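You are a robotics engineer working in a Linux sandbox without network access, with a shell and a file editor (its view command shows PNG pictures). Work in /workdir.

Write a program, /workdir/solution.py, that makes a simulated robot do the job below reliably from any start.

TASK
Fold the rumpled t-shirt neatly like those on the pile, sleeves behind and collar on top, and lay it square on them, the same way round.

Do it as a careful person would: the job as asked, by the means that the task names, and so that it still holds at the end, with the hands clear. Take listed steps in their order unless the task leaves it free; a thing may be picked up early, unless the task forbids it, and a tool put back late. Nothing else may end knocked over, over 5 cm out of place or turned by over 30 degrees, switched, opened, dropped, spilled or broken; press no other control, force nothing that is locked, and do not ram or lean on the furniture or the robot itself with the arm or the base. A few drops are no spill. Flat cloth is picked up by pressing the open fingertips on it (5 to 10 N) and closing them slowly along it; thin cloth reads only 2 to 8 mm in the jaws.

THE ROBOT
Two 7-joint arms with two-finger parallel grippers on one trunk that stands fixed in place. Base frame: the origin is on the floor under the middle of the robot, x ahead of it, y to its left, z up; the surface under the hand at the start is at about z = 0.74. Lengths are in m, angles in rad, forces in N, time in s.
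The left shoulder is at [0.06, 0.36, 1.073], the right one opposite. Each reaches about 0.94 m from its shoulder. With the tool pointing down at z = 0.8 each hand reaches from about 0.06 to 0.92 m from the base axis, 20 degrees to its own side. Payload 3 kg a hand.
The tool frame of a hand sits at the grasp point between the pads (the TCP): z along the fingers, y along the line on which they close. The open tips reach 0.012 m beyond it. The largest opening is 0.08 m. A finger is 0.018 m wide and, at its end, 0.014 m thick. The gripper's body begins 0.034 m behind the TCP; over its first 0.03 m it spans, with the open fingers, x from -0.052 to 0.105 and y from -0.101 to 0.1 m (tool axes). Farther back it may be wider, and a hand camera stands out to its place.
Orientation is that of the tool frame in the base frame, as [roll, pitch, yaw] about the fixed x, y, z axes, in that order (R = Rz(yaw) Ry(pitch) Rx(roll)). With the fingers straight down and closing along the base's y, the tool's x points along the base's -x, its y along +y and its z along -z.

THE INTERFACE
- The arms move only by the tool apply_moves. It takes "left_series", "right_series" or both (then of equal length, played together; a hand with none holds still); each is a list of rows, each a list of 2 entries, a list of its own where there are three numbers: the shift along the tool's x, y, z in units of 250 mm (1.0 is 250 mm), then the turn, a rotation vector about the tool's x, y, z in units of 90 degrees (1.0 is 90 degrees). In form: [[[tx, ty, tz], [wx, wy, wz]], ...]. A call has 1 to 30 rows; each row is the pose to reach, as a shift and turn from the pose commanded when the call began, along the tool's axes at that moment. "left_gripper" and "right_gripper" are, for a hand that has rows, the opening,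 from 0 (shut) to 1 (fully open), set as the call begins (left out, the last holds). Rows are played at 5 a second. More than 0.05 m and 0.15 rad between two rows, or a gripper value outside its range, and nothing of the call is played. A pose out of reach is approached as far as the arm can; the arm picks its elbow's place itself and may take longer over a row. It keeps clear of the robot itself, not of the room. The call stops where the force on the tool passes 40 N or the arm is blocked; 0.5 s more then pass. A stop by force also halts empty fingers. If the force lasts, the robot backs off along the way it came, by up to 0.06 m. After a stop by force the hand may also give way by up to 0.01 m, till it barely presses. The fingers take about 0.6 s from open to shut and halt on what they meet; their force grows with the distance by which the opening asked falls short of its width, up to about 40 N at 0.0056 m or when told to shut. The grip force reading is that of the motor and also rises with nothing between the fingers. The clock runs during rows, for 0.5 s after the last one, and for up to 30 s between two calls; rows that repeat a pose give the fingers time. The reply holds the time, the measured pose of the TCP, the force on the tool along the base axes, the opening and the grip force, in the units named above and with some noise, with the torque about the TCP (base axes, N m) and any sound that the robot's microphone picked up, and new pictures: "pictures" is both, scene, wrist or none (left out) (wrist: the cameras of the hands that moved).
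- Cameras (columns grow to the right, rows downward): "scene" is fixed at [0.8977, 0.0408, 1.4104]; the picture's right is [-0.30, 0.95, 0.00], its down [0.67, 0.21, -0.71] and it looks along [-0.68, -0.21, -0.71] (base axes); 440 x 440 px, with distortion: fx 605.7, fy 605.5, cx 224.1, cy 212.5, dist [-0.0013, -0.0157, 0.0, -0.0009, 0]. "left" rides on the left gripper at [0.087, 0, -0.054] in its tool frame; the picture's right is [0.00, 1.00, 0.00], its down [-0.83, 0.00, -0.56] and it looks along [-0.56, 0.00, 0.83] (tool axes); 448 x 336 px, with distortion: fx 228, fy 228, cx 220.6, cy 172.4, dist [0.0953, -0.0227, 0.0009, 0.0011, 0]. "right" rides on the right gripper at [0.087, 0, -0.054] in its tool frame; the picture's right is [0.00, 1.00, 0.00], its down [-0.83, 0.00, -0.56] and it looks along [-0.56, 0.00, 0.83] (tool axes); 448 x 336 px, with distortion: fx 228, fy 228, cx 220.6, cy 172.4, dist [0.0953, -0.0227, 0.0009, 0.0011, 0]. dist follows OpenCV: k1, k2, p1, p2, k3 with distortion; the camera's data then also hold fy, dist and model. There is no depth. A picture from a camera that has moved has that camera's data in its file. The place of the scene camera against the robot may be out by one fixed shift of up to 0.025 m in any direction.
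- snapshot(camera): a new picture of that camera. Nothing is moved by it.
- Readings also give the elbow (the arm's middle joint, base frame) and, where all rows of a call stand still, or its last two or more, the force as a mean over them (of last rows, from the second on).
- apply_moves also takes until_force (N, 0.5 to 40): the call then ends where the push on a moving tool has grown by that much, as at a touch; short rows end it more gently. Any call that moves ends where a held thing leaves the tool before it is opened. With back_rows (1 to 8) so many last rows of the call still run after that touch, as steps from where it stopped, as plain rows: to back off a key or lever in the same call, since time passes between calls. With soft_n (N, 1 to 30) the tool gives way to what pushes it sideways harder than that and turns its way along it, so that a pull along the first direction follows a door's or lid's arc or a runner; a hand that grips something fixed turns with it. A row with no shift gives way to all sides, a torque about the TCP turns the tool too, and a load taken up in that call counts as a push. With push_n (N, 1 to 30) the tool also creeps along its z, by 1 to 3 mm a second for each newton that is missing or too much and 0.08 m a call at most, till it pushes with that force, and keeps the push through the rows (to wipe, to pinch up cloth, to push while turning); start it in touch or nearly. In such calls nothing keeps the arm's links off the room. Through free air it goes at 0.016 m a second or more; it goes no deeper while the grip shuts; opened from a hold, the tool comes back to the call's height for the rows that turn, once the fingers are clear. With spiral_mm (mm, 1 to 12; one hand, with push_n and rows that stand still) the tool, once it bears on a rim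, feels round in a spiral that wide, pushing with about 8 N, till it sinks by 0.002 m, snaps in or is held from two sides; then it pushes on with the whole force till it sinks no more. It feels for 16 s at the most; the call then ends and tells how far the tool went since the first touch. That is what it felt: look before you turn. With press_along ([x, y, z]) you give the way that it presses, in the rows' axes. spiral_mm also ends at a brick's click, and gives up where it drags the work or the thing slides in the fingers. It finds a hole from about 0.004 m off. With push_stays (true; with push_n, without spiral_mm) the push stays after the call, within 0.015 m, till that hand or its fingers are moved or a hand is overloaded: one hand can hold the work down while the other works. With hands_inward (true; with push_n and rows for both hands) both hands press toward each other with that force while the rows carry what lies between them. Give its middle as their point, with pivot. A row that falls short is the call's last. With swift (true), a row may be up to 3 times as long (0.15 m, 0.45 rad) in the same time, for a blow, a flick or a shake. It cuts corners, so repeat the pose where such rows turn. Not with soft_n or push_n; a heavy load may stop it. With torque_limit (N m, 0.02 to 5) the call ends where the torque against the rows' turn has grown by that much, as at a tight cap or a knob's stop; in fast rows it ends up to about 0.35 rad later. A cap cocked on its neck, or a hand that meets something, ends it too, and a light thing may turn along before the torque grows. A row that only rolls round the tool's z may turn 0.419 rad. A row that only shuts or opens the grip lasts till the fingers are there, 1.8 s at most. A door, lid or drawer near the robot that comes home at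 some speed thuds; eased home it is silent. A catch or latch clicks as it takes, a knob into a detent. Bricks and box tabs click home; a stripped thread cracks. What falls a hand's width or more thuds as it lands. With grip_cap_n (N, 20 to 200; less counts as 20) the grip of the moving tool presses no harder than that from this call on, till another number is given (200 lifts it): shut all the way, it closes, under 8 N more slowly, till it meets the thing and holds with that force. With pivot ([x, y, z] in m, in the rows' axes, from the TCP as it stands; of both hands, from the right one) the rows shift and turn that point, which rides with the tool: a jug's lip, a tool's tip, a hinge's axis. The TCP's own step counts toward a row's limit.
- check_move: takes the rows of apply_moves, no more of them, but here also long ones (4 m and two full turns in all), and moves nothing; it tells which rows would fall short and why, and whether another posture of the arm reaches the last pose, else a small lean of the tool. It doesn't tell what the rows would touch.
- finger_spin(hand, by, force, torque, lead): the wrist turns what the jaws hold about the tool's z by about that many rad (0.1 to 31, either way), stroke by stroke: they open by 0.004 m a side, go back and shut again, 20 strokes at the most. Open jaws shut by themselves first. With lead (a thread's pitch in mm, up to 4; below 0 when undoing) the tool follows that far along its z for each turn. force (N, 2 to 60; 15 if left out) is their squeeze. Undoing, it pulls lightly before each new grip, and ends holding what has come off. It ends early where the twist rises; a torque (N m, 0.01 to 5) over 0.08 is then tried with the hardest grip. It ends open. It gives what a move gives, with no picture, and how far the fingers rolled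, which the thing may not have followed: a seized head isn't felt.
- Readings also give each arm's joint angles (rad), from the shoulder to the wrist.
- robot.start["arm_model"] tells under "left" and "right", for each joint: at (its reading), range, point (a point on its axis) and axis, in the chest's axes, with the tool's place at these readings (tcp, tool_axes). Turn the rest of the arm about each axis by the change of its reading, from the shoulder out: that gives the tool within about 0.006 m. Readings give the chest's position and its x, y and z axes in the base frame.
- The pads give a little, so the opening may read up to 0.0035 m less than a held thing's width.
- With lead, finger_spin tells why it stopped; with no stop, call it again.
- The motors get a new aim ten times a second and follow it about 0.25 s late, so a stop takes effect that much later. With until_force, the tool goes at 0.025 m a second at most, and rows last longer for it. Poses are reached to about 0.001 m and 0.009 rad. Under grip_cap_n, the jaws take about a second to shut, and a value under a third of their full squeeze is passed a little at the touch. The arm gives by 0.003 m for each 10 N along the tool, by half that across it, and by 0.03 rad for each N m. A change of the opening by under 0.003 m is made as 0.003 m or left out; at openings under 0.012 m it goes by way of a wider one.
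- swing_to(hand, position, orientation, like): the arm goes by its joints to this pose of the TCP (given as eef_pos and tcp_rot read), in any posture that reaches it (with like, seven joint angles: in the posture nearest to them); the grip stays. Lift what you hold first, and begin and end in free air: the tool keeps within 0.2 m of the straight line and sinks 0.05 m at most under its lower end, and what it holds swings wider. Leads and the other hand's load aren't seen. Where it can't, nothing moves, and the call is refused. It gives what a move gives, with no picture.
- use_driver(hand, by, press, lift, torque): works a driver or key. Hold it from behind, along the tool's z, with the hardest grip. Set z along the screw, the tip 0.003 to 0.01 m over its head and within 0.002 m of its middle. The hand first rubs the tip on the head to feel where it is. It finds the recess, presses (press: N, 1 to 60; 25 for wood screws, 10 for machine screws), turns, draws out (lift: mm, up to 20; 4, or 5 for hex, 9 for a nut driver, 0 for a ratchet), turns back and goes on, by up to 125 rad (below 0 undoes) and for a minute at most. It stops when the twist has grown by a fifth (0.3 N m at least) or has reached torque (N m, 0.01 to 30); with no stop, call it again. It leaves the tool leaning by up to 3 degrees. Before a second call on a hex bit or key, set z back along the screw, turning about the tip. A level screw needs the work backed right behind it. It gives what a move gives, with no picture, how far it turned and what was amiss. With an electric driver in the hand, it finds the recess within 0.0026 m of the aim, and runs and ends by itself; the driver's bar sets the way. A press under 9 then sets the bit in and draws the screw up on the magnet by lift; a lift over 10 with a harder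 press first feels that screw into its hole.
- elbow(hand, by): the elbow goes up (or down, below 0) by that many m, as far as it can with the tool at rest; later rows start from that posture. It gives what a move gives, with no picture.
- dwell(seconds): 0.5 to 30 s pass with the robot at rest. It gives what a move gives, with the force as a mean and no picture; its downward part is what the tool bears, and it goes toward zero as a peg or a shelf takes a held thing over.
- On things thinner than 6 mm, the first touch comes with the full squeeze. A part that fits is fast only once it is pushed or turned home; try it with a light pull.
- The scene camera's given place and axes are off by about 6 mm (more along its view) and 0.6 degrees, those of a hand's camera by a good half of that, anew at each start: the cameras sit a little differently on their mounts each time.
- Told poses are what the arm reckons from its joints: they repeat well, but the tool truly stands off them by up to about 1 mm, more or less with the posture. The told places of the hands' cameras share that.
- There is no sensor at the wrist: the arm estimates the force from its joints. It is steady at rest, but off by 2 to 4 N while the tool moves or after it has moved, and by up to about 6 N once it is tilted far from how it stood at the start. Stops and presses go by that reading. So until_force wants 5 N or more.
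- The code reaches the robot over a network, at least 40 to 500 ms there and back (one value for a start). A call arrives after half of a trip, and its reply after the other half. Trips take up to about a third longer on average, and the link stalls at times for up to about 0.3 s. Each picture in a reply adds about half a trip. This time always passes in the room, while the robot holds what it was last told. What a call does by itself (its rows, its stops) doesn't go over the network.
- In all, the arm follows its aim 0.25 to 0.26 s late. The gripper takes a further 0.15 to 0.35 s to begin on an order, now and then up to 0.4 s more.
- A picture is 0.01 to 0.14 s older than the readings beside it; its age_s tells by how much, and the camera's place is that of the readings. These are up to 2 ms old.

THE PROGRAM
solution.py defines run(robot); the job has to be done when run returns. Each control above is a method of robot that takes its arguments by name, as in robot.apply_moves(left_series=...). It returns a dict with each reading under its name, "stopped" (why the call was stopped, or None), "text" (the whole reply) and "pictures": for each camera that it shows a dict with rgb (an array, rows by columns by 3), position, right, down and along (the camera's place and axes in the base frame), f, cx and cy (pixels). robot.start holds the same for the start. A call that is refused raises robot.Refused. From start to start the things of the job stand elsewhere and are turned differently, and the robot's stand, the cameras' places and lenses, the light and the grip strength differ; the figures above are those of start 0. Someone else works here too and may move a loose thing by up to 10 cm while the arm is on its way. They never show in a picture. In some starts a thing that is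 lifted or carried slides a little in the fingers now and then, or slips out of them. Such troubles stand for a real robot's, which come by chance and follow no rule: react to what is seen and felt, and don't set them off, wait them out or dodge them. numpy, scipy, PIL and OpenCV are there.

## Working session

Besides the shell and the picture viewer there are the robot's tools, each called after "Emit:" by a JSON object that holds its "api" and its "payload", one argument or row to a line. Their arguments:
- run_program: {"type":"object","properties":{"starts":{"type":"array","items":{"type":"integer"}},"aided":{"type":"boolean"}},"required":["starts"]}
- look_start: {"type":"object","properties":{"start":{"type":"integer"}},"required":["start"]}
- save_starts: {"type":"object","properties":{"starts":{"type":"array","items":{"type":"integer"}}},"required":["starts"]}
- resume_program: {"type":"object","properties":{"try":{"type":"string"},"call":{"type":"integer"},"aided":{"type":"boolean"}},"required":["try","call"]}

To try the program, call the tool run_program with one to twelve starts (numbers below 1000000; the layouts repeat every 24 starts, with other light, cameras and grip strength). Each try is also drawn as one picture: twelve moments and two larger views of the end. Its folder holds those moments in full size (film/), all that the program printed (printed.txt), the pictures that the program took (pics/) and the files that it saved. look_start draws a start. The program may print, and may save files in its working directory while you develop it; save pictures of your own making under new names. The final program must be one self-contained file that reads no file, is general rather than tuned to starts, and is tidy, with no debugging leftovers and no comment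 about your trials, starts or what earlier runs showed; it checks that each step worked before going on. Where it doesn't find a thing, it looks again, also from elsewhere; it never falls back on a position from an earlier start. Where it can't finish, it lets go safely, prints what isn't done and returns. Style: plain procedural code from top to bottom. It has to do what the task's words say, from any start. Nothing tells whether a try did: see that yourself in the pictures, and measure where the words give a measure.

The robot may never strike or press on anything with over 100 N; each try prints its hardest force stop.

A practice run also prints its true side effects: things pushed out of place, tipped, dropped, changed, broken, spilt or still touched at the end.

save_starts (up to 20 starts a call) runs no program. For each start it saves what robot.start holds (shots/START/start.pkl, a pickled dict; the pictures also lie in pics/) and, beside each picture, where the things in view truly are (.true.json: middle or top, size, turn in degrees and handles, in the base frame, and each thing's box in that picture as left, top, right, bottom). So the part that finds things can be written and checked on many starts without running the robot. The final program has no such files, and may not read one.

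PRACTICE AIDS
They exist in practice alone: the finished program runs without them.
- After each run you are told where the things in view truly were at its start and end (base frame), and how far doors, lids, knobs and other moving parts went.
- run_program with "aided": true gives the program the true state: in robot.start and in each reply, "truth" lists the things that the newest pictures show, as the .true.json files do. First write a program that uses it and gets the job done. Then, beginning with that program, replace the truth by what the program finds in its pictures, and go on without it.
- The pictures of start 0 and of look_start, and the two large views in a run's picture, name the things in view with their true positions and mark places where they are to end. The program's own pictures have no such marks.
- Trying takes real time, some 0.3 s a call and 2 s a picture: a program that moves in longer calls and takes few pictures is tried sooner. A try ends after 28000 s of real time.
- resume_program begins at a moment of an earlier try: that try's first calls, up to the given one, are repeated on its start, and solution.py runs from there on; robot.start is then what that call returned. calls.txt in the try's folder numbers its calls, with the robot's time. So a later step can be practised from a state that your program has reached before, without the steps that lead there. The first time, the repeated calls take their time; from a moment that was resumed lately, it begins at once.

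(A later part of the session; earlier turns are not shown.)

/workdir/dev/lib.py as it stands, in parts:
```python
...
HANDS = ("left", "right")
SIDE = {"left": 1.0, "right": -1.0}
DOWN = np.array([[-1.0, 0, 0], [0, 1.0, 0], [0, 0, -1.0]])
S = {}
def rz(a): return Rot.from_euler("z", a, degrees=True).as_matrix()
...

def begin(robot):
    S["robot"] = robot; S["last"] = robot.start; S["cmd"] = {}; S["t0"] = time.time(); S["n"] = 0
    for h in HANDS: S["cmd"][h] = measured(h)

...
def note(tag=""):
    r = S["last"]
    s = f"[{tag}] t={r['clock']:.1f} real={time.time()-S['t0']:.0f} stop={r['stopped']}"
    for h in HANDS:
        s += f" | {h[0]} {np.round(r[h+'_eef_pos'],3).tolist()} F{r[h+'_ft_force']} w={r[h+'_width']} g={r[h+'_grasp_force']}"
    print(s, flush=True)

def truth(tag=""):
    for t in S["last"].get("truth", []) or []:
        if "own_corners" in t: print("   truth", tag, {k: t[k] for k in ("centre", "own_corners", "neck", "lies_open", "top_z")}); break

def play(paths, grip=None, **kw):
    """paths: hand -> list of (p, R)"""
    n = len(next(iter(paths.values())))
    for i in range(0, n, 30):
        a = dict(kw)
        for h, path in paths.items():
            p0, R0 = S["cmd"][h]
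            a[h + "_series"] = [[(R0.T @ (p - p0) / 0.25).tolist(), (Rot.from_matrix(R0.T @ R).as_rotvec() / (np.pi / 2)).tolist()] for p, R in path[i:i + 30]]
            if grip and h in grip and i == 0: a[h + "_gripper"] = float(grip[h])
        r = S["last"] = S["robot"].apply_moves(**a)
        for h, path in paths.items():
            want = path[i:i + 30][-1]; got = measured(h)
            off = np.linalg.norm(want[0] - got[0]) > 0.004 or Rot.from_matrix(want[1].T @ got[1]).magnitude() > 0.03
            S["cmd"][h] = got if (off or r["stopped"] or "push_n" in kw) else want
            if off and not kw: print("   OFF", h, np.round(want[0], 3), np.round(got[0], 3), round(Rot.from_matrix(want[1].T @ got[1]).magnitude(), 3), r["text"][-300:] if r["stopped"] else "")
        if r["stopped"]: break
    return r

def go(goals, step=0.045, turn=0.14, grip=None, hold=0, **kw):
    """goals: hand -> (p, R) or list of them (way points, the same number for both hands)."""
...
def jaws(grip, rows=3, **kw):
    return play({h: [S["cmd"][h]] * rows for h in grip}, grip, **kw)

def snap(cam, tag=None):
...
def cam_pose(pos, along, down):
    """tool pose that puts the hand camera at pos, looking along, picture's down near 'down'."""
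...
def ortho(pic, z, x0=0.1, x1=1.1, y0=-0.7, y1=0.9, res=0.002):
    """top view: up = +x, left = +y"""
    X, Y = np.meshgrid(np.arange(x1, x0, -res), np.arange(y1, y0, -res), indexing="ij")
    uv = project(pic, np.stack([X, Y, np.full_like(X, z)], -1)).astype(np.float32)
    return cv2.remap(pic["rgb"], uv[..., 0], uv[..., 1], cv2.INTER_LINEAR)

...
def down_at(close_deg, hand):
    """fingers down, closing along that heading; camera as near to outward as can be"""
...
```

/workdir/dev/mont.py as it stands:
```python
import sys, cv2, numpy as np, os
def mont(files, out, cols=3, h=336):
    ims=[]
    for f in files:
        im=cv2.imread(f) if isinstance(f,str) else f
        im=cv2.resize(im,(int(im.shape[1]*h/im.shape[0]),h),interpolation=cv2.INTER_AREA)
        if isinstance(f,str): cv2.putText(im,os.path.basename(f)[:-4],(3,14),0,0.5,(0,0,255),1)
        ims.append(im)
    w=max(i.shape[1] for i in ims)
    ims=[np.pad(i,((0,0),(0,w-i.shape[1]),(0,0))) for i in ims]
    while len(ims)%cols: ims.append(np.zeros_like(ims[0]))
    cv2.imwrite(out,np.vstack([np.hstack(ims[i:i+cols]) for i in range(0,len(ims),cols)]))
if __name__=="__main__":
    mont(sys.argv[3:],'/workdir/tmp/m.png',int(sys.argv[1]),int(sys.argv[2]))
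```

View /workdir/tmp/m.png

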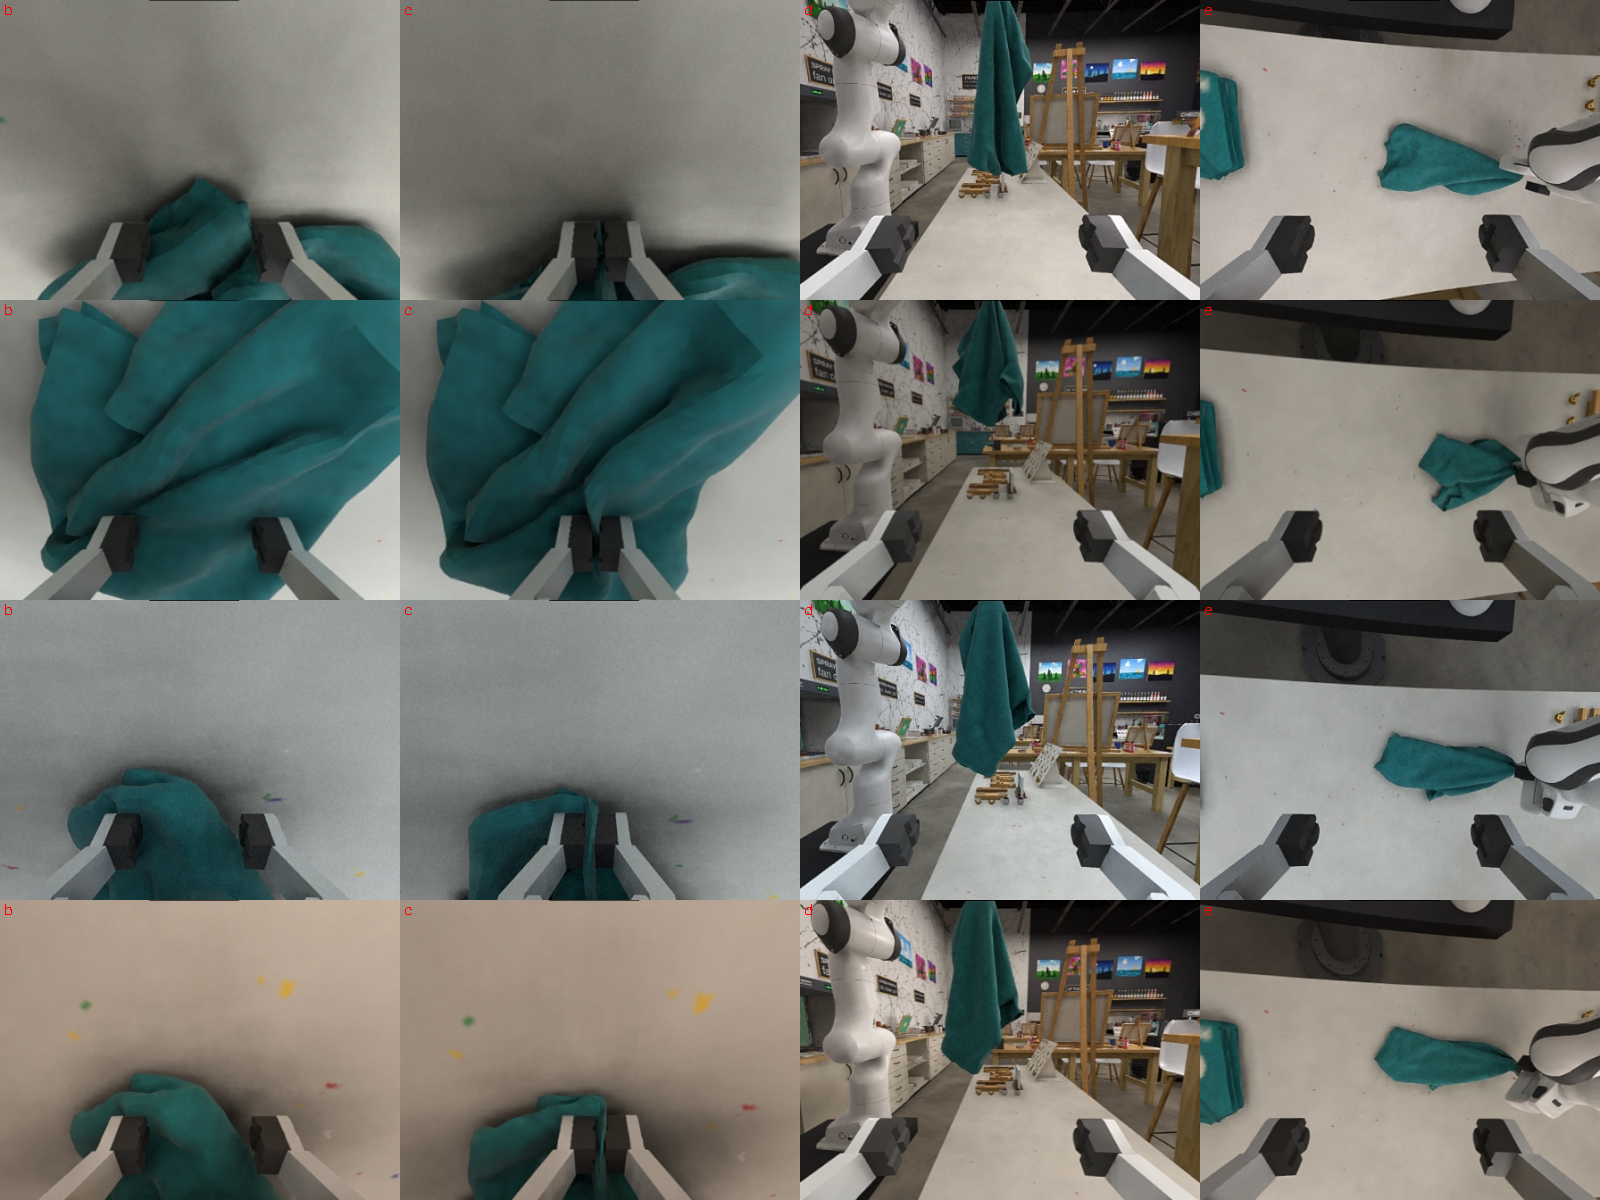

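```bash
cd /workdir; python3 - <<'EOF'
s=open('dev/lib.py').read()
s=s.replace('''    print(s, flush=True)''','''    log(s)''').replace('print("   truth"','log("   truth"').replace('print("   OFF"','log("   OFF"')
s=s.replace('''def begin(robot):''','''def log(*a):
    with open("log.txt", "a") as f: print(*a, file=f)

def begin(robot):''')
s+='''
RES = 0.002; X1 = 1.12; Y1 = 0.9; X0 = 0.16; Y0 = -0.7
TABLE = 0.74
def to_xy(px):
    px = np.asarray(px, float)
    return np.stack([X1 - px[..., 1] * RES, Y1 - px[..., 0] * RES], -1)
def to_px(xy):
    xy = np.asarray(xy, float)
    return np.stack([(Y1 - xy[..., 1]) / RES, (X1 - xy[..., 0]) / RES], -1)
def plan(pic, z): return ortho(pic, z, X0, X1, Y0, Y1, RES)
def tealness(rgb):
    f = cv2.GaussianBlur(rgb.astype(np.float32), (0, 0), 0.8)
    return (f[..., 1] + f[..., 2] - 2 * f[..., 0]) / (f.sum(-1) + 15)
def blobs(top):
    m = (tealness(top) > 0.22).astype(np.uint8)
    m = cv2.morphologyEx(m, cv2.MORPH_OPEN, np.ones((3, 3), np.uint8))
    cs = [c[:, 0] for c in cv2.findContours(m, cv2.RETR_EXTERNAL, cv2.CHAIN_APPROX_NONE)[0] if cv2.contourArea(c) * RES ** 2 > 0.006]
    return [to_xy(c) for c in cs]
def unit(v): return np.asarray(v, float) / np.linalg.norm(v)
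def heading(v): return float(np.degrees(np.arctan2(v[1], v[0])))

def wrist_gap(hand, p, R):
    c = np.asarray(p) - 0.207 * R[:, 2] - [0.06, 0.36 * SIDE[hand], 1.073]
    a = c @ R[:, 2]
    return float(np.hypot(a, np.linalg.norm(c - a * R[:, 2]) - 0.088))

def lean(hand, p, R, limit=0.69):
    """R leant away from the shoulder as little as it takes to reach p"""
    out = unit([p[0] - 0.06, p[1] - 0.36 * SIDE[hand], 0]); ax = np.cross(out, [0, 0, 1])
    for a in range(0, 91, 3):
        Q = Rot.from_rotvec(ax * np.radians(a)).as_matrix() @ R
        if wrist_gap(hand, p, Q) < limit: break
    return np.array(p, float), Q

def park(hand): return np.array([0.36, 0.42 * SIDE[hand], 1.15]), rz(-45 * SIDE[hand]) @ DOWN

def outline(top):
    cs = [c for c in blobs(top) if np.linalg.norm(c.mean(0) - S["pile"]) > 0.08]
    return max(cs, key=len)

def tip(c, d):
    p = c[np.argmax(c @ d)]
    near = c[np.linalg.norm(c - p, axis=1) < 0.04]
    return p, unit(unit(near.mean(0) - p) - d)

def pinch(spots, opening=0.55, z=0.775):
    """spots: hand -> (xy, closing heading)"""
    g = {}
    for h, (xy, a) in spots.items():
        p, R = lean(h, [*xy, 0.752], down_at(a, h))
        g[h] = [(p + [0, 0, 0.12], R), (p + [0, 0, z - 0.752], R)]
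    go(g, grip={h: opening for h in g}); note("over")
    play({h: [S["cmd"][h]] * 8 for h in g}, push_n=6); note("press")
    jaws({h: 0 for h in g}, 1, push_n=6); note("shut")
'''
open('dev/lib.py','w').write(s)
EOF
cat > dev/e3.py <<'EOF'

def view(h, xy, tag, others=None):
    g = {h: cam_pose([xy[0] - 0.12, xy[1], 1.30], [0.25, 0, -1], [1, 0, 0])}
    g.update(others or {})
    go(g, grip={h: 1})
    pic = snap(h, tag); truth(tag)
    return plan(pic, TABLE + 0.008)

def run(robot):
    begin(robot); note("start")
    top = view("right", [0.55, -0.15], "a", {"left": park("left")})
    cs = sorted(blobs(top), key=lambda c: c[:, 1].mean())
    S["pile"] = cs[0].mean(0); c = cs[1]
    xc = max(0.5, S["pile"][0] + 0.02); yc = max(0.0, S["pile"][1] + 0.42); log("pile", S["pile"], xc, yc)
    p, d = tip(c, unit([0.3, 1]))
    h = "left"
    pinch({h: (p + 0.02 * d, heading(d) + 90)}, z=0.78)
    for k in range(3):
        s = SIDE[h]; o = "left" if h == "right" else "right"
        R = rz(-90 * s) @ DOWN
        here = S["cmd"][h][0]
        go({h: [(here + [0, 0, 0.15], None), lean(h, [xc, yc - s * 0.05, 1.30], R), lean(h, [xc, yc - s * 0.12, 1.25], R), lean(h, [xc, yc + s * 0.25, 0.80], R)], o: [park(o)] * 4}); note("laid")
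        top = view(o, [xc, yc - s * 0.15], f"b{k}")
        p, d = tip(outline(top), np.array([0, -s])); log("tip", p, "length", np.linalg.norm(p - S["cmd"][h][0][:2]))
        pinch({o: (p + 0.015 * d, heading(d) + 90)})
        if k < 2:
            go({h: [(S["cmd"][h][0], None)] * 3 + [(S["cmd"][h][0] + [0, 0, 0.1], None)]}, grip={h: 1})
        h = o
    span = np.linalg.norm(S["cmd"]["left"][0] - S["cmd"]["right"][0]); log("span", span)
    def both(x, z, w): return {h: lean(h, [x, yc + SIDE[h] * w / 2, z], rz(-90 * SIDE[h]) @ DOWN) for h in HANDS}
    go({h: (S["cmd"][h][0] + [0, 0, 0.15], None) for h in HANDS})
    go(both(xc + 0.15, 1.18, span)); note("up"); snap("scene", "c"); truth("up")
    for w in (0.015, 0.03, 0.045):
        go(both(xc + 0.15, 1.18, span + w), hold=2); note("stretch"); truth("stretch")
    span += 0.02
    a, b, e = both(xc + 0.18, 1.1, span), both(xc - 0.1, 0.80, span), both(xc - 0.17, 0.775, span)
    go({h: [a[h], b[h], e[h]] for h in HANDS}); note("laid")
    jaws({h: 0.6 for h in HANDS}, 1)
    go({h: (S["cmd"][h][0] + [0, 0, 0.15], None) for h in HANDS})
    view("left", [xc, yc], "d", {"right": park("right")}); note("end")
EOF
cat dev/lib.py dev/e3.py > solution.py
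```

```text
(no output)
```

Emit:
{"api": "run_program", "payload": {
  "starts": [0,2,4,6,8,14,18,22],
  "aided": true
}}

```text
start 0: the program ran to its end; ended at 96 s after 39 calls; force stops 0; side effects: none; picture: runs/007_start0/film.png
truly, at the start (base frame, m): teal t-shirt middle [0.524, -0.056, 0.77], its own corners (two of the hem, then the upper outer ends) [[0.49, -0.042, 0.741], [0.503, 0.015, 0.742], [0.482, -0.021, 0.763], [0.558, -0.059, 0.741]], the middle of its top edge [0.561, 0.005, 0.742], 20% lying open; folded teal t-shirt middle [0.487, -0.442, 0.792], turned -90.0 degrees; folded teal t-shirt middle [0.5, -0.443, 0.771], turned -89.0 degrees; folded teal t-shirt middle [0.491, -0.44, 0.75], turned -91.0 degrees
truly, at the end (base frame, m): teal t-shirt middle [0.411, -0.016, 0.749], its own corners (two of the hem, then the upper outer ends) [[0.349, -0.203, 0.746], [0.537, -0.051, 0.747], [0.372, 0.224, 0.75], [0.567, -0.13, 0.749]], the middle of its top edge [0.481, 0.113, 0.744], 52% lying open; folded teal t-shirt middle [0.487, -0.442, 0.792], turned -90.0 degrees; folded teal t-shirt middle [0.5, -0.443, 0.771], turned -89.0 degrees; folded teal t-shirt middle [0.491, -0.44, 0.75], turned -91.0 degrees

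start 2: the program ran to its end; ended at 108 s after 39 calls; force stops 0; side effects: none; picture: runs/007_start2/film.png
truly, at the start (base frame, m): teal t-shirt middle [0.656, 0.012, 0.77], its own corners (two of the hem, then the upper outer ends) [[0.62, 0.009, 0.741], [0.604, 0.065, 0.742], [0.603, 0.023, 0.763], [0.687, 0.027, 0.741]], the middle of its top edge [0.66, 0.084, 0.743], 21% lying open; folded teal t-shirt middle [0.587, -0.442, 0.792], turned -90.0 degrees; folded teal t-shirt middle [0.6, -0.443, 0.771], turned -89.0 degrees; folded teal t-shirt middle [0.591, -0.44, 0.75], turned -91.0 degrees
truly, at the end (base frame, m): teal t-shirt middle [0.506, 0.03, 0.75], its own corners (two of the hem, then the upper outer ends) [[0.487, -0.212, 0.742], [0.592, -0.08, 0.746], [0.493, 0.224, 0.742], [0.644, -0.008, 0.741]], the middle of its top edge [0.526, 0.183, 0.746], 55% lying open; folded teal t-shirt middle [0.587, -0.442, 0.792], turned -90.0 degrees; folded teal t-shirt middle [0.6, -0.443, 0.771], turned -89.0 degrees

start 4: the program ran to its end; ended at 90 s after 39 calls; force stops 0; side effects: none; picture: runs/007_start4/film.png
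truly, at the start (base frame, m): teal t-shirt middle [0.529, 0.201, 0.77], its own corners (two of the hem, then the upper outer ends) [[0.492, 0.204, 0.741], [0.487, 0.262, 0.742], [0.478, 0.221, 0.763], [0.562, 0.21, 0.741]], the middle of its top edge [0.545, 0.271, 0.743], 21% lying open; folded teal t-shirt middle [0.437, -0.242, 0.792], turned -90.0 degrees; folded teal t-shirt middle [0.45, -0.243, 0.771], turned -89.0 degrees
truly, at the end (base frame, m): teal t-shirt middle [0.399, 0.217, 0.75], its own corners (two of the hem, then the upper outer ends) [[0.33, -0.059, 0.746], [0.52, 0.118, 0.742], [0.378, 0.417, 0.743], [0.548, 0.199, 0.743]], the middle of its top edge [0.385, 0.381, 0.755], 48% lying open; folded teal t-shirt middle [0.437, -0.242, 0.792], turned -90.0 degrees; folded teal t-shirt middle [0.441, -0.24, 0.75], turned -91.0 degrees; folded teal t-shirt middle [0.45, -0.243, 0.771], turned -89.0 degrees

start 6: the program ran to its end; ended at 109 s after 39 calls; force stops 0; side effects: none; picture: runs/007_start6/film.png
truly, at the start (base frame, m): teal t-shirt middle [0.577, 0.275, 0.77], its own corners (two of the hem, then the upper outer ends) [[0.548, 0.298, 0.741], [0.577, 0.349, 0.742], [0.546, 0.32, 0.763], [0.609, 0.264, 0.741]], the middle of its top edge [0.63, 0.324, 0.743], 21% lying open; folded teal t-shirt middle [0.537, -0.192, 0.792], turned -90.0 degrees; folded teal t-shirt middle [0.55, -0.193, 0.771], turned -89.0 degrees; folded teal t-shirt middle [0.541, -0.19, 0.75], turned -91.0 degrees
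truly, at the end (base frame, m): teal t-shirt middle [0.468, 0.24, 0.748], its own corners (two of the hem, then the upper outer ends) [[0.392, -0.027, 0.754], [0.575, 0.14, 0.745], [0.461, 0.444, 0.743], [0.647, 0.185, 0.749]], the middle of its top edge [0.518, 0.405, 0.742], 55% lying open

start 8: the program ran to its end; ended at 94 s after 39 calls; force stops 0; side effects: none; picture: runs/007_start8/film.png
truly, at the start (base frame, m): teal t-shirt middle [0.534, 0.105, 0.77], its own corners (two of the hem, then the upper outer ends) [[0.499, 0.116, 0.741], [0.507, 0.174, 0.742], [0.489, 0.136, 0.763], [0.568, 0.105, 0.741]], the middle of its top edge [0.566, 0.169, 0.742], 21% lying open; folded teal t-shirt middle [0.437, -0.292, 0.792], turned -90.0 degrees; folded teal t-shirt middle [0.45, -0.293, 0.771], turned -89.0 degrees; folded teal t-shirt middle [0.441, -0.29, 0.75], turned -91.0 degrees
truly, at the end (base frame, m): teal t-shirt middle [0.512, -0.126, 0.758], its own corners (two of the hem, then the upper outer ends) [[0.332, -0.17, 0.753], [0.278, -0.105, 0.75], [0.624, -0.141, 0.75], [0.653, -0.22, 0.751]], the middle of its top edge [0.571, -0.095, 0.741], 32% lying open; folded teal t-shirt middle [0.437, -0.292, 0.792], turned -90.0 degrees; folded teal t-shirt middle [0.45, -0.293, 0.771], turned -89.0 degrees; folded teal t-shirt middle [0.441, -0.29, 0.75], turned -91.0 degrees

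start 14: the program ran to its end; ended at 99 s after 39 calls; force stops 0; side effects: none; picture: runs/007_start14/film.png
truly, at the start (base frame, m): teal t-shirt middle [0.565, 0.065, 0.77], its own corners (two of the hem, then the upper outer ends) [[0.529, 0.072, 0.741], [0.531, 0.131, 0.742], [0.517, 0.092, 0.763], [0.599, 0.069, 0.741]], the middle of its top edge [0.59, 0.132, 0.743], 21% lying open; folded teal t-shirt middle [0.537, -0.392, 0.792], turned -90.0 degrees; folded teal t-shirt middle [0.55, -0.393, 0.771], turned -89.0 degrees; folded teal t-shirt middle [0.541, -0.39, 0.75], turned -91.0 degrees
truly, at the end (base frame, m): teal t-shirt middle [0.477, 0.04, 0.749], its own corners (two of the hem, then the upper outer ends) [[0.388, -0.23, 0.748], [0.593, -0.034, 0.742], [0.412, 0.242, 0.741], [0.661, -0.023, 0.749]], the middle of its top edge [0.522, 0.193, 0.742], 53% lying open; folded teal t-shirt middle [0.537, -0.392, 0.792], turned -90.0 degrees; folded teal t-shirt middle [0.55, -0.393, 0.771], turned -89.0 degrees; folded teal t-shirt middle [0.541, -0.39, 0.75], turned -91.0 degrees

start 18: the program ran to its end; ended at 98 s after 39 calls; force stops 0; side effects: none; picture: runs/007_start18/film.png
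truly, at the start (base frame, m): teal t-shirt middle [0.735, 0.032, 0.77], its own corners (two of the hem, then the upper outer ends) [[0.708, 0.056, 0.741], [0.739, 0.106, 0.742], [0.707, 0.079, 0.763], [0.767, 0.019, 0.741]], the middle of its top edge [0.791, 0.077, 0.743], 21% lying open; folded teal t-shirt middle [0.637, -0.392, 0.792], turned -90.0 degrees; folded teal t-shirt middle [0.65, -0.393, 0.771], turned -89.0 degrees; folded teal t-shirt middle [0.641, -0.39, 0.75], turned -91.0 degrees
truly, at the end (base frame, m): teal t-shirt middle [0.575, 0.035, 0.747], its own corners (two of the hem, then the upper outer ends) [[0.491, -0.244, 0.747], [0.698, -0.037, 0.741], [0.521, 0.26, 0.744], [0.759, -0.033, 0.747]], the middle of its top edge [0.628, 0.189, 0.742], 58% lying open

start 22: the program ran to its end; ended at 101 s after 39 calls; force stops 0; side effects: none; picture: runs/007_start22/film.png
truly, at the start (base frame, m): teal t-shirt middle [0.627, 0.129, 0.77], its own corners (two of the hem, then the upper outer ends) [[0.591, 0.136, 0.741], [0.591, 0.194, 0.742], [0.578, 0.155, 0.763], [0.661, 0.134, 0.741]], the middle of its top edge [0.65, 0.197, 0.743], 21% lying open; folded teal t-shirt middle [0.537, -0.292, 0.792], turned -90.0 degrees; folded teal t-shirt middle [0.55, -0.293, 0.771], turned -89.0 degrees; folded teal t-shirt middle [0.541, -0.29, 0.75], turned -91.0 degrees
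truly, at the end (base frame, m): teal t-shirt middle [0.487, 0.127, 0.745], its own corners (two of the hem, then the upper outer ends) [[0.387, -0.14, 0.747], [0.543, 0.076, 0.742], [0.367, 0.384, 0.748], [0.692, 0.017, 0.75]], the middle of its top edge [0.595, 0.26, 0.742], 73% lying open; folded teal t-shirt middle [0.537, -0.292, 0.792], turned -90.0 degrees; folded teal t-shirt middle [0.55, -0.293, 0.771], turned -89.0 degrees
```

```bash
cd /workdir; cut -c1-210 runs/007_start14/log.txt | sed 's/stop=None//; s/own_corners/oc/' | head -60; for s in 0 2 4 6 8 14 18 22; do echo $s $(grep -h '^tip' runs/007_start$s/log.txt | awk '{printf "%.3f ", $NF}') $(grep '\[end' runs/007_start$s/log.txt | cut -c1-26); done
python3 - <<'EOF'
import sys; sys.path.insert(0,'dev')
from lib import *
from mont import mont
ims=[]
for s in [0,2,4,6,8,14,18,22]:
    for t in ['b0','b1','b2','d']:
        d=pickle.load(open(f'runs/007_start{s}/{t}.pkl','rb'))
        top=plan(d['pic'],0.748).copy()
        T=[x for x in d['truth'] if 'own_corners' in x][0]
        for k,c in zip('HhSsN',T['own_corners']+[T['neck']]):
            u=to_px(c[:2]).astype(int); cv2.circle(top,tuple(u),2,(255,0,0),-1); cv2.putText(top,k,tuple(u+3),0,0.5,(255,0,0),1)
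        u=to_px(T['centre'][:2]).astype(int); top=np.pad(top,((200,200),(200,200),(0,0)))
        ims.append(np.ascontiguousarray(top[u[1]+200-105:u[1]+200+85,u[0]:u[0]+400,::-1]))
mont(ims,'tmp/m.png',4,190)
EOF
```

```text
[start] t=0.0 real=0  | l [0.608, 0.269, 1.001] F[0.0, 0.0, 0.0] w=0.08 g=0.1 | r [0.624, -0.216, 1.013] F[0.0, 0.0, 0.0] w=0.08 g=0.0
   truth a {'centre': [0.565, 0.065, 0.77], 'oc': [[0.529, 0.072, 0.741], [0.531, 0.131, 0.742], [0.517, 0.092, 0.763], [0.599, 0.069, 0.741]], 'neck': [0.59, 0.132, 0.743], 'lies_open': 0.21, 'top_z':
pile [ 0.53954198 -0.40684478] 0.5595419847328245 0.01315521628498778
[over] t=6.2 real=14  | l [0.57, 0.188, 0.78] F[-0.7, -1.4, 2.2] w=0.0439 g=0.0 | r [0.493, -0.15, 1.219] F[-0.9, 0.0, -0.4] w=0.08 g=0.0
[press] t=8.4 real=58  | l [0.57, 0.188, 0.764] F[0.8, 0.4, 0.6] w=0.0439 g=0.1 | r [0.493, -0.15, 1.219] F[-1.5, 0.3, -0.5] w=0.08 g=0.1
[shut] t=14.1 real=126  | l [0.57, 0.188, 0.757] F[0.7, 1.1, 5.9] w=0.0076 g=15.5 | r [0.493, -0.15, 1.219] F[-1.4, -0.6, -1.0] w=0.08 g=0.1
[laid] t=22.0 real=211  | l [0.558, 0.263, 0.797] F[-0.7, 0.3, 1.3] w=0.0072 g=14.4 | r [0.36, -0.42, 1.15] F[1.1, -0.3, -1.9] w=0.08 g=0.0
   truth b0 {'centre': [0.575, 0.105, 0.767], 'oc': [[0.592, -0.04, 0.742], [0.501, -0.045, 0.756], [0.529, 0.196, 0.741], [0.576, 0.017, 0.741]], 'neck': [0.55, 0.226, 0.75], 'lies_open': 0.28, 'top_z
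tip [ 0.588 -0.062] length 0.3263981821491718
[over] t=28.9 real=283  | l [0.558, 0.263, 0.797] F[0.3, -0.8, -1.0] w=0.0072 g=13.8 | r [0.588, -0.049, 0.776] F[-0.2, 1.4, -1.0] w=0.0439 g=0.1
[press] t=31.2 real=307  | l [0.558, 0.264, 0.797] F[0.3, -0.1, -1.2] w=0.0072 g=13.8 | r [0.587, -0.048, 0.762] F[-0.5, 1.9, 1.0] w=0.0439 g=0.1
[shut] t=33.2 real=328  | l [0.558, 0.264, 0.797] F[0.2, -0.2, -1.4] w=0.0072 g=13.7 | r [0.588, -0.048, 0.755] F[-2.2, -1.7, 6.4] w=0.0024 g=39.8
[laid] t=44.7 real=425  | l [0.362, 0.418, 1.149] F[0.6, 0.7, -0.9] w=0.08 g=0.0 | r [0.559, -0.236, 0.796] F[0.3, 1.7, -0.7] w=0.0024 g=39.7
   OFF left [0.503 0.163 1.219] [0.504 0.161 1.216] 0.01 
   truth b1 {'centre': [0.564, 0.005, 0.757], 'oc': [[0.561, -0.227, 0.778], [0.549, -0.102, 0.742], [0.568, 0.201, 0.741], [0.597, -0.041, 0.741]], 'neck': [0.636, 0.126, 0.744], 'lies_open': 0.36, 't
tip [0.534 0.224] length 0.4615520638686693
[over] t=50.9 real=483  | l [0.534, 0.209, 0.776] F[-0.2, -1.3, 0.9] w=0.0439 g=0.1 | r [0.559, -0.236, 0.797] F[-1.5, 0.7, 0.4] w=0.0024 g=39.7
[press] t=53.1 real=507  | l [0.534, 0.209, 0.759] F[-0.1, 0.3, 1.3] w=0.0439 g=0.0 | r [0.56, -0.236, 0.797] F[-0.6, 0.4, -0.9] w=0.0024 g=39.1
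[shut] t=55.6 real=533  | l [0.535, 0.208, 0.757] F[1.9, 1.0, 7.4] w=0.0065 g=26.0 | r [0.56, -0.236, 0.797] F[-0.7, 0.6, -0.5] w=0.0024 g=40.1
[laid] t=66.5 real=641  | l [0.559, 0.264, 0.797] F[0.4, -1.1, 0.7] w=0.0063 g=25.1 | r [0.361, -0.42, 1.147] F[-2.1, 0.9, 0.8] w=0.08 g=0.0
   truth b2 {'centre': [0.566, 0.077, 0.76], 'oc': [[0.549, -0.182, 0.742], [0.573, 0.047, 0.746], [0.549, 0.264, 0.764], [0.566, 0.023, 0.741]], 'neck': [0.574, 0.175, 0.741], 'lies_open': 0.35, 'top_
tip [ 0.544 -0.18 ] length 0.4434276705507108
[over] t=72.8 real=694  | l [0.559, 0.264, 0.797] F[0.3, 0.6, -0.3] w=0.0063 g=24.8 | r [0.544, -0.164, 0.772] F[-1.2, 2.6, 0.7] w=0.0439 g=0.1
[press] t=75.0 real=713  | l [0.559, 0.264, 0.797] F[0.1, 0.5, -0.3] w=0.0063 g=25.3 | r [0.544, -0.165, 0.757] F[-1.9, 1.2, -2.4] w=0.0439 g=0.1
[shut] t=80.7 real=765  | l [0.559, 0.264, 0.797] F[0.2, 0.4, -0.4] w=0.0063 g=25.0 | r [0.544, -0.164, 0.754] F[-0.1, -0.5, 5.6] w=0.005 g=4.8
span 0.42968226215962163
[up] t=84.4 real=794  | l [0.71, 0.225, 1.178] F[-0.5, 1.0, 0.9] w=0.0063 g=25.2 | r [0.71, -0.2, 1.177] F[-0.8, 2.7, 0.1] w=0.005 g=4.3
   truth up {'centre': [0.717, 0.036, 1.067], 'oc': [[0.71, -0.217, 1.173], [0.714, -0.03, 0.939], [0.698, 0.227, 1.144], [0.752, -0.023, 0.888]], 'neck': [0.732, 0.186, 1.031], 'lies_open': 0.23, 'top
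   OFF right [ 0.71  -0.209  1.18 ] [ 0.71  -0.208  1.176] 0.007 
[stretch] t=85.9 real=806  | l [0.71, 0.233, 1.177] F[0.0, 0.3, -0.1] w=0.0063 g=25.2 | r [0.71, -0.208, 1.176] F[0.0, 0.6, -2.2] w=0.005 g=4.7
   truth stretch {'centre': [0.712, 0.037, 1.072], 'oc': [[0.71, -0.224, 1.173], [0.701, -0.027, 0.945], [0.698, 0.234, 1.145], [0.721, -0.023, 0.892]], 'neck': [0.719, 0.189, 1.032], 'lies_open': 0.22
[stretch] t=87.1 real=814  | l [0.709, 0.241, 1.177] F[-0.5, 0.3, -1.4] w=0.0063 g=24.7 | r [0.709, -0.216, 1.18] F[-1.1, 3.4, -1.1] w=0.005 g=4.3
   truth stretch {'centre': [0.713, 0.037, 1.081], 'oc': [[0.708, -0.232, 1.177], [0.699, -0.028, 0.954], [0.696, 0.242, 1.146], [0.727, -0.026, 0.901]], 'neck': [0.72, 0.19, 1.035], 'lies_open': 0.21,
[stretch] t=88.4 real=822  | l [0.71, 0.249, 1.176] F[-0.8, -3.1, -0.8] w=0.0063 g=25.1 | r [0.709, -0.224, 1.18] F[-3.4, 1.6, 2.1] w=0.005 g=5.0
   truth stretch {'centre': [0.713, 0.038, 1.088], 'oc': [[0.708, -0.24, 1.177], [0.697, -0.027, 0.962], [0.696, 0.249, 1.146], [0.722, -0.027, 0.908]], 'neck': [0.719, 0.19, 1.038], 'lies_open': 0.17,
[laid] t=92.1 real=845  | l [0.389, 0.239, 0.773] F[-0.4, -1.2, -1.2] w=0.0063 g=24.9 | r [0.388, -0.21, 0.776] F[-2.1, 0.5, 0.6] w=0.005 g=4.6
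   truth d {'centre': [0.477, 0.04, 0.749], 'oc': [[0.388, -0.23, 0.748], [0.593, -0.034, 0.742], [0.412, 0.242, 0.741], [0.661, -0.023, 0.749]], 'neck': [0.522, 0.193, 0.742], 'lies_open': 0.53, 'top_
[end] t=98.3 real=861  | l [0.502, 0.013, 1.216] F[0.9, 1.2, -0.1] w=0.08 g=0.1 | r [0.36, -0.419, 1.151] F[-1.1, 1.8, 0.1] w=0.048 g=0.1
0 0.358 0.480 0.436 [end] t=95.6 real=759 stop
2 0.333 0.454 0.432 [end] t=107.9 real=793 sto
4 0.306 0.207 0.408 [end] t=90.1 real=738 stop
6 0.366 0.469 0.458 [end] t=108.5 real=820 sto
8 0.311 0.361 0.530 [end] t=94.1 real=737 stop
14 0.326 0.462 0.443 [end] t=98.3 real=861 stop
18 0.368 0.463 0.458 [end] t=97.8 real=785 stop
22 0.338 0.476 0.486 [end] t=100.7 real=773 sto
```

View /workdir/tmp/m.png

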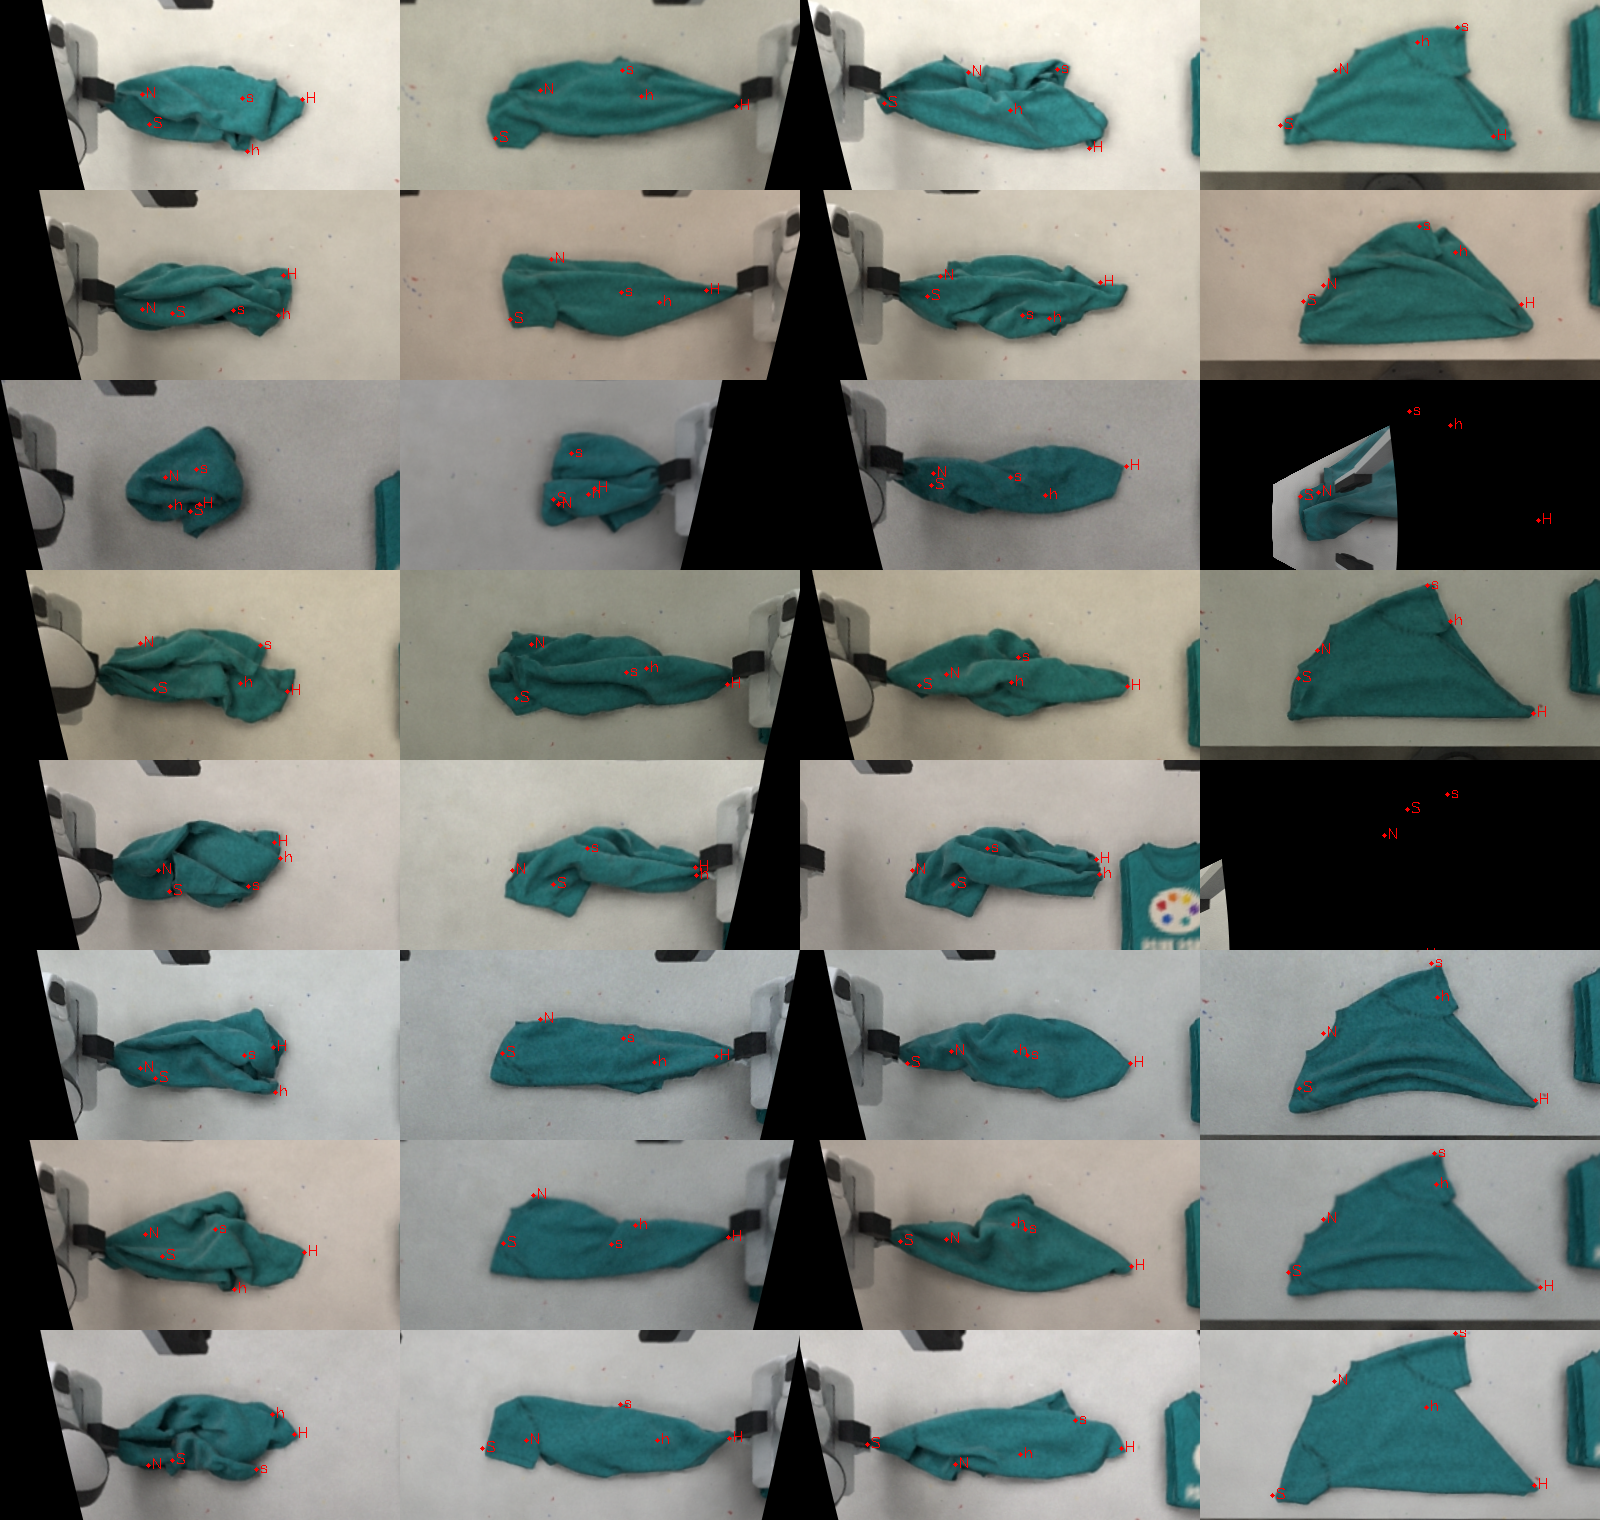

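```bash
cd /workdir; for s in 4 8; do grep -E 'press|shut|laid|OFF|end' runs/007_start$s/log.txt | sed 's/stop=None//; s/real=[0-9]*//' | awk 'NR<=3 && '$s'==4 || NR>=7 && NR<=9 && '$s'==8 || /OFF/' | cut -c1-330; echo; done; tail -3 runs/007_start4/log.txt | cut -c1-400
python3 - <<'EOF'
import sys; sys.path.insert(0,'dev')
from lib import *
ims=[]
for s in [22,18]:
    d=pickle.load(open(f'runs/007_start{s}/d.pkl','rb'))
    T=[x for x in d['truth'] if 'own_corners' in x][0]; c=np.round(T['centre'],1)
    top=ortho(d['pic'],0.744,c[0]-0.2,c[0]+0.25,c[1]-0.32,c[1]+0.33,0.001).copy()
    top=np.clip(top*1.3,0,255).astype(np.uint8)
    for i in range(0,650,50): cv2.line(top,(i,0),(i,6),(255,0,0)); cv2.putText(top,str(i),(i,16),0,0.35,(255,0,0))
    for i in range(0,450,50): cv2.line(top,(0,i),(6,i),(255,0,0)); cv2.putText(top,str(i),(8,i+4),0,0.35,(255,0,0))
    ims.append(top[:450,:650])
    m=(tealness(top)>0.22).astype(np.uint8); cc=max(cv2.findContours(m,0,1)[0],key=len)
    print(cv2.approxPolyDP(cc,3,True)[:,0].tolist())
cv2.imwrite('tmp/m.png',np.hstack(ims)[:,:,::-1])
EOF
```

```text
[press] t=6.8   | l [0.522, 0.341, 0.759] F[-0.9, 0.4, 0.0] w=0.0439 g=0.0 | r [0.492, -0.15, 1.219] F[1.1, -0.4, -0.8] w=0.0799 g=0.0
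[shut] t=8.5   | l [0.522, 0.341, 0.759] F[-0.4, 0.9, -0.1] w=0.0 g=17.6 | r [0.492, -0.15, 1.219] F[1.2, -0.4, -1.0] w=0.0799 g=0.1
[laid] t=16.0   | l [0.5, 0.424, 0.8] F[1.5, 0.6, 0.6] w=0.0 g=17.1 | r [0.36, -0.42, 1.15] F[1.0, -0.8, -0.4] w=0.0799 g=0.0
   OFF left [0.33  0.384 0.925] [0.33  0.384 0.792] 0.008 
   OFF right [ 0.33  -0.032  0.925] [ 0.33  -0.032  0.811] 0.002 
   OFF left [0.443 0.176 1.219] [0.329 0.384 0.792] 1.6 
   OFF right [ 0.36 -0.42  1.15] [ 0.332 -0.065  0.839] 0.719 

[press] t=50.0   | l [0.467, 0.212, 0.766] F[-0.8, 0.3, 1.4] w=0.0442 g=0.0 | r [0.5, -0.134, 0.8] F[0.3, 0.0, 0.1] w=0.0045 g=33.7
[shut] t=51.2   | l [0.467, 0.212, 0.765] F[-1.0, 0.2, 1.3] w=0.0 g=26.6 | r [0.5, -0.134, 0.8] F[0.3, -0.1, 0.0] w=0.0045 g=33.8
[laid] t=62.9   | l [0.5, 0.364, 0.8] F[-0.3, 1.3, 0.2] w=0.0 g=26.3 | r [0.358, -0.417, 1.151] F[-1.6, -0.7, 0.3] w=0.0797 g=0.1
   OFF right [ 0.443 -0.034  1.219] [ 0.441 -0.03   1.218] 0.012 
   OFF left [0.33  0.384 0.925] [0.33  0.382 0.794] 0.002 
   OFF right [ 0.33  -0.152  0.925] [ 0.33  -0.152  0.81 ] 0.006 
   OFF left [0.443 0.116 1.219] [0.33  0.382 0.794] 1.603 
   OFF right [ 0.36 -0.42  1.15] [ 0.333 -0.175  0.839] 0.724 

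   OFF right [ 0.36 -0.42  1.15] [ 0.332 -0.065  0.839] 0.719 
   truth d {'centre': [0.399, 0.217, 0.75], 'own_corners': [[0.33, -0.059, 0.746], [0.52, 0.118, 0.742], [0.378, 0.417, 0.743], [0.548, 0.199, 0.743]], 'neck': [0.385, 0.381, 0.755], 'lies_open': 0.48, 'top_z': 0.778}
[end] t=90.1 real=738 stop=None | l [0.329, 0.384, 0.792] F[-0.3, 1.4, 0.4] w=0.0797 g=0.1 | r [0.332, -0.065, 0.839] F[1.2, -0.7, -0.4] w=0.0479 g=0.1
[[578, 368], [412, 177], [412, 168], [439, 157], [443, 151], [430, 67], [425, 61], [415, 60], [317, 79], [225, 112], [205, 114], [195, 138], [170, 165], [145, 181], [127, 183], [114, 222], [80, 295], [52, 388], [57, 395], [115, 399], [160, 366], [362, 377], [498, 377], [544, 382], [571, 375]]
[[569, 357], [545, 342], [398, 187], [402, 164], [386, 135], [376, 94], [366, 91], [288, 114], [168, 175], [162, 195], [147, 220], [124, 244], [103, 254], [92, 291], [83, 307], [71, 317], [74, 345], [67, 368], [73, 374], [115, 373], [150, 364], [291, 359], [554, 366], [567, 362]]
```

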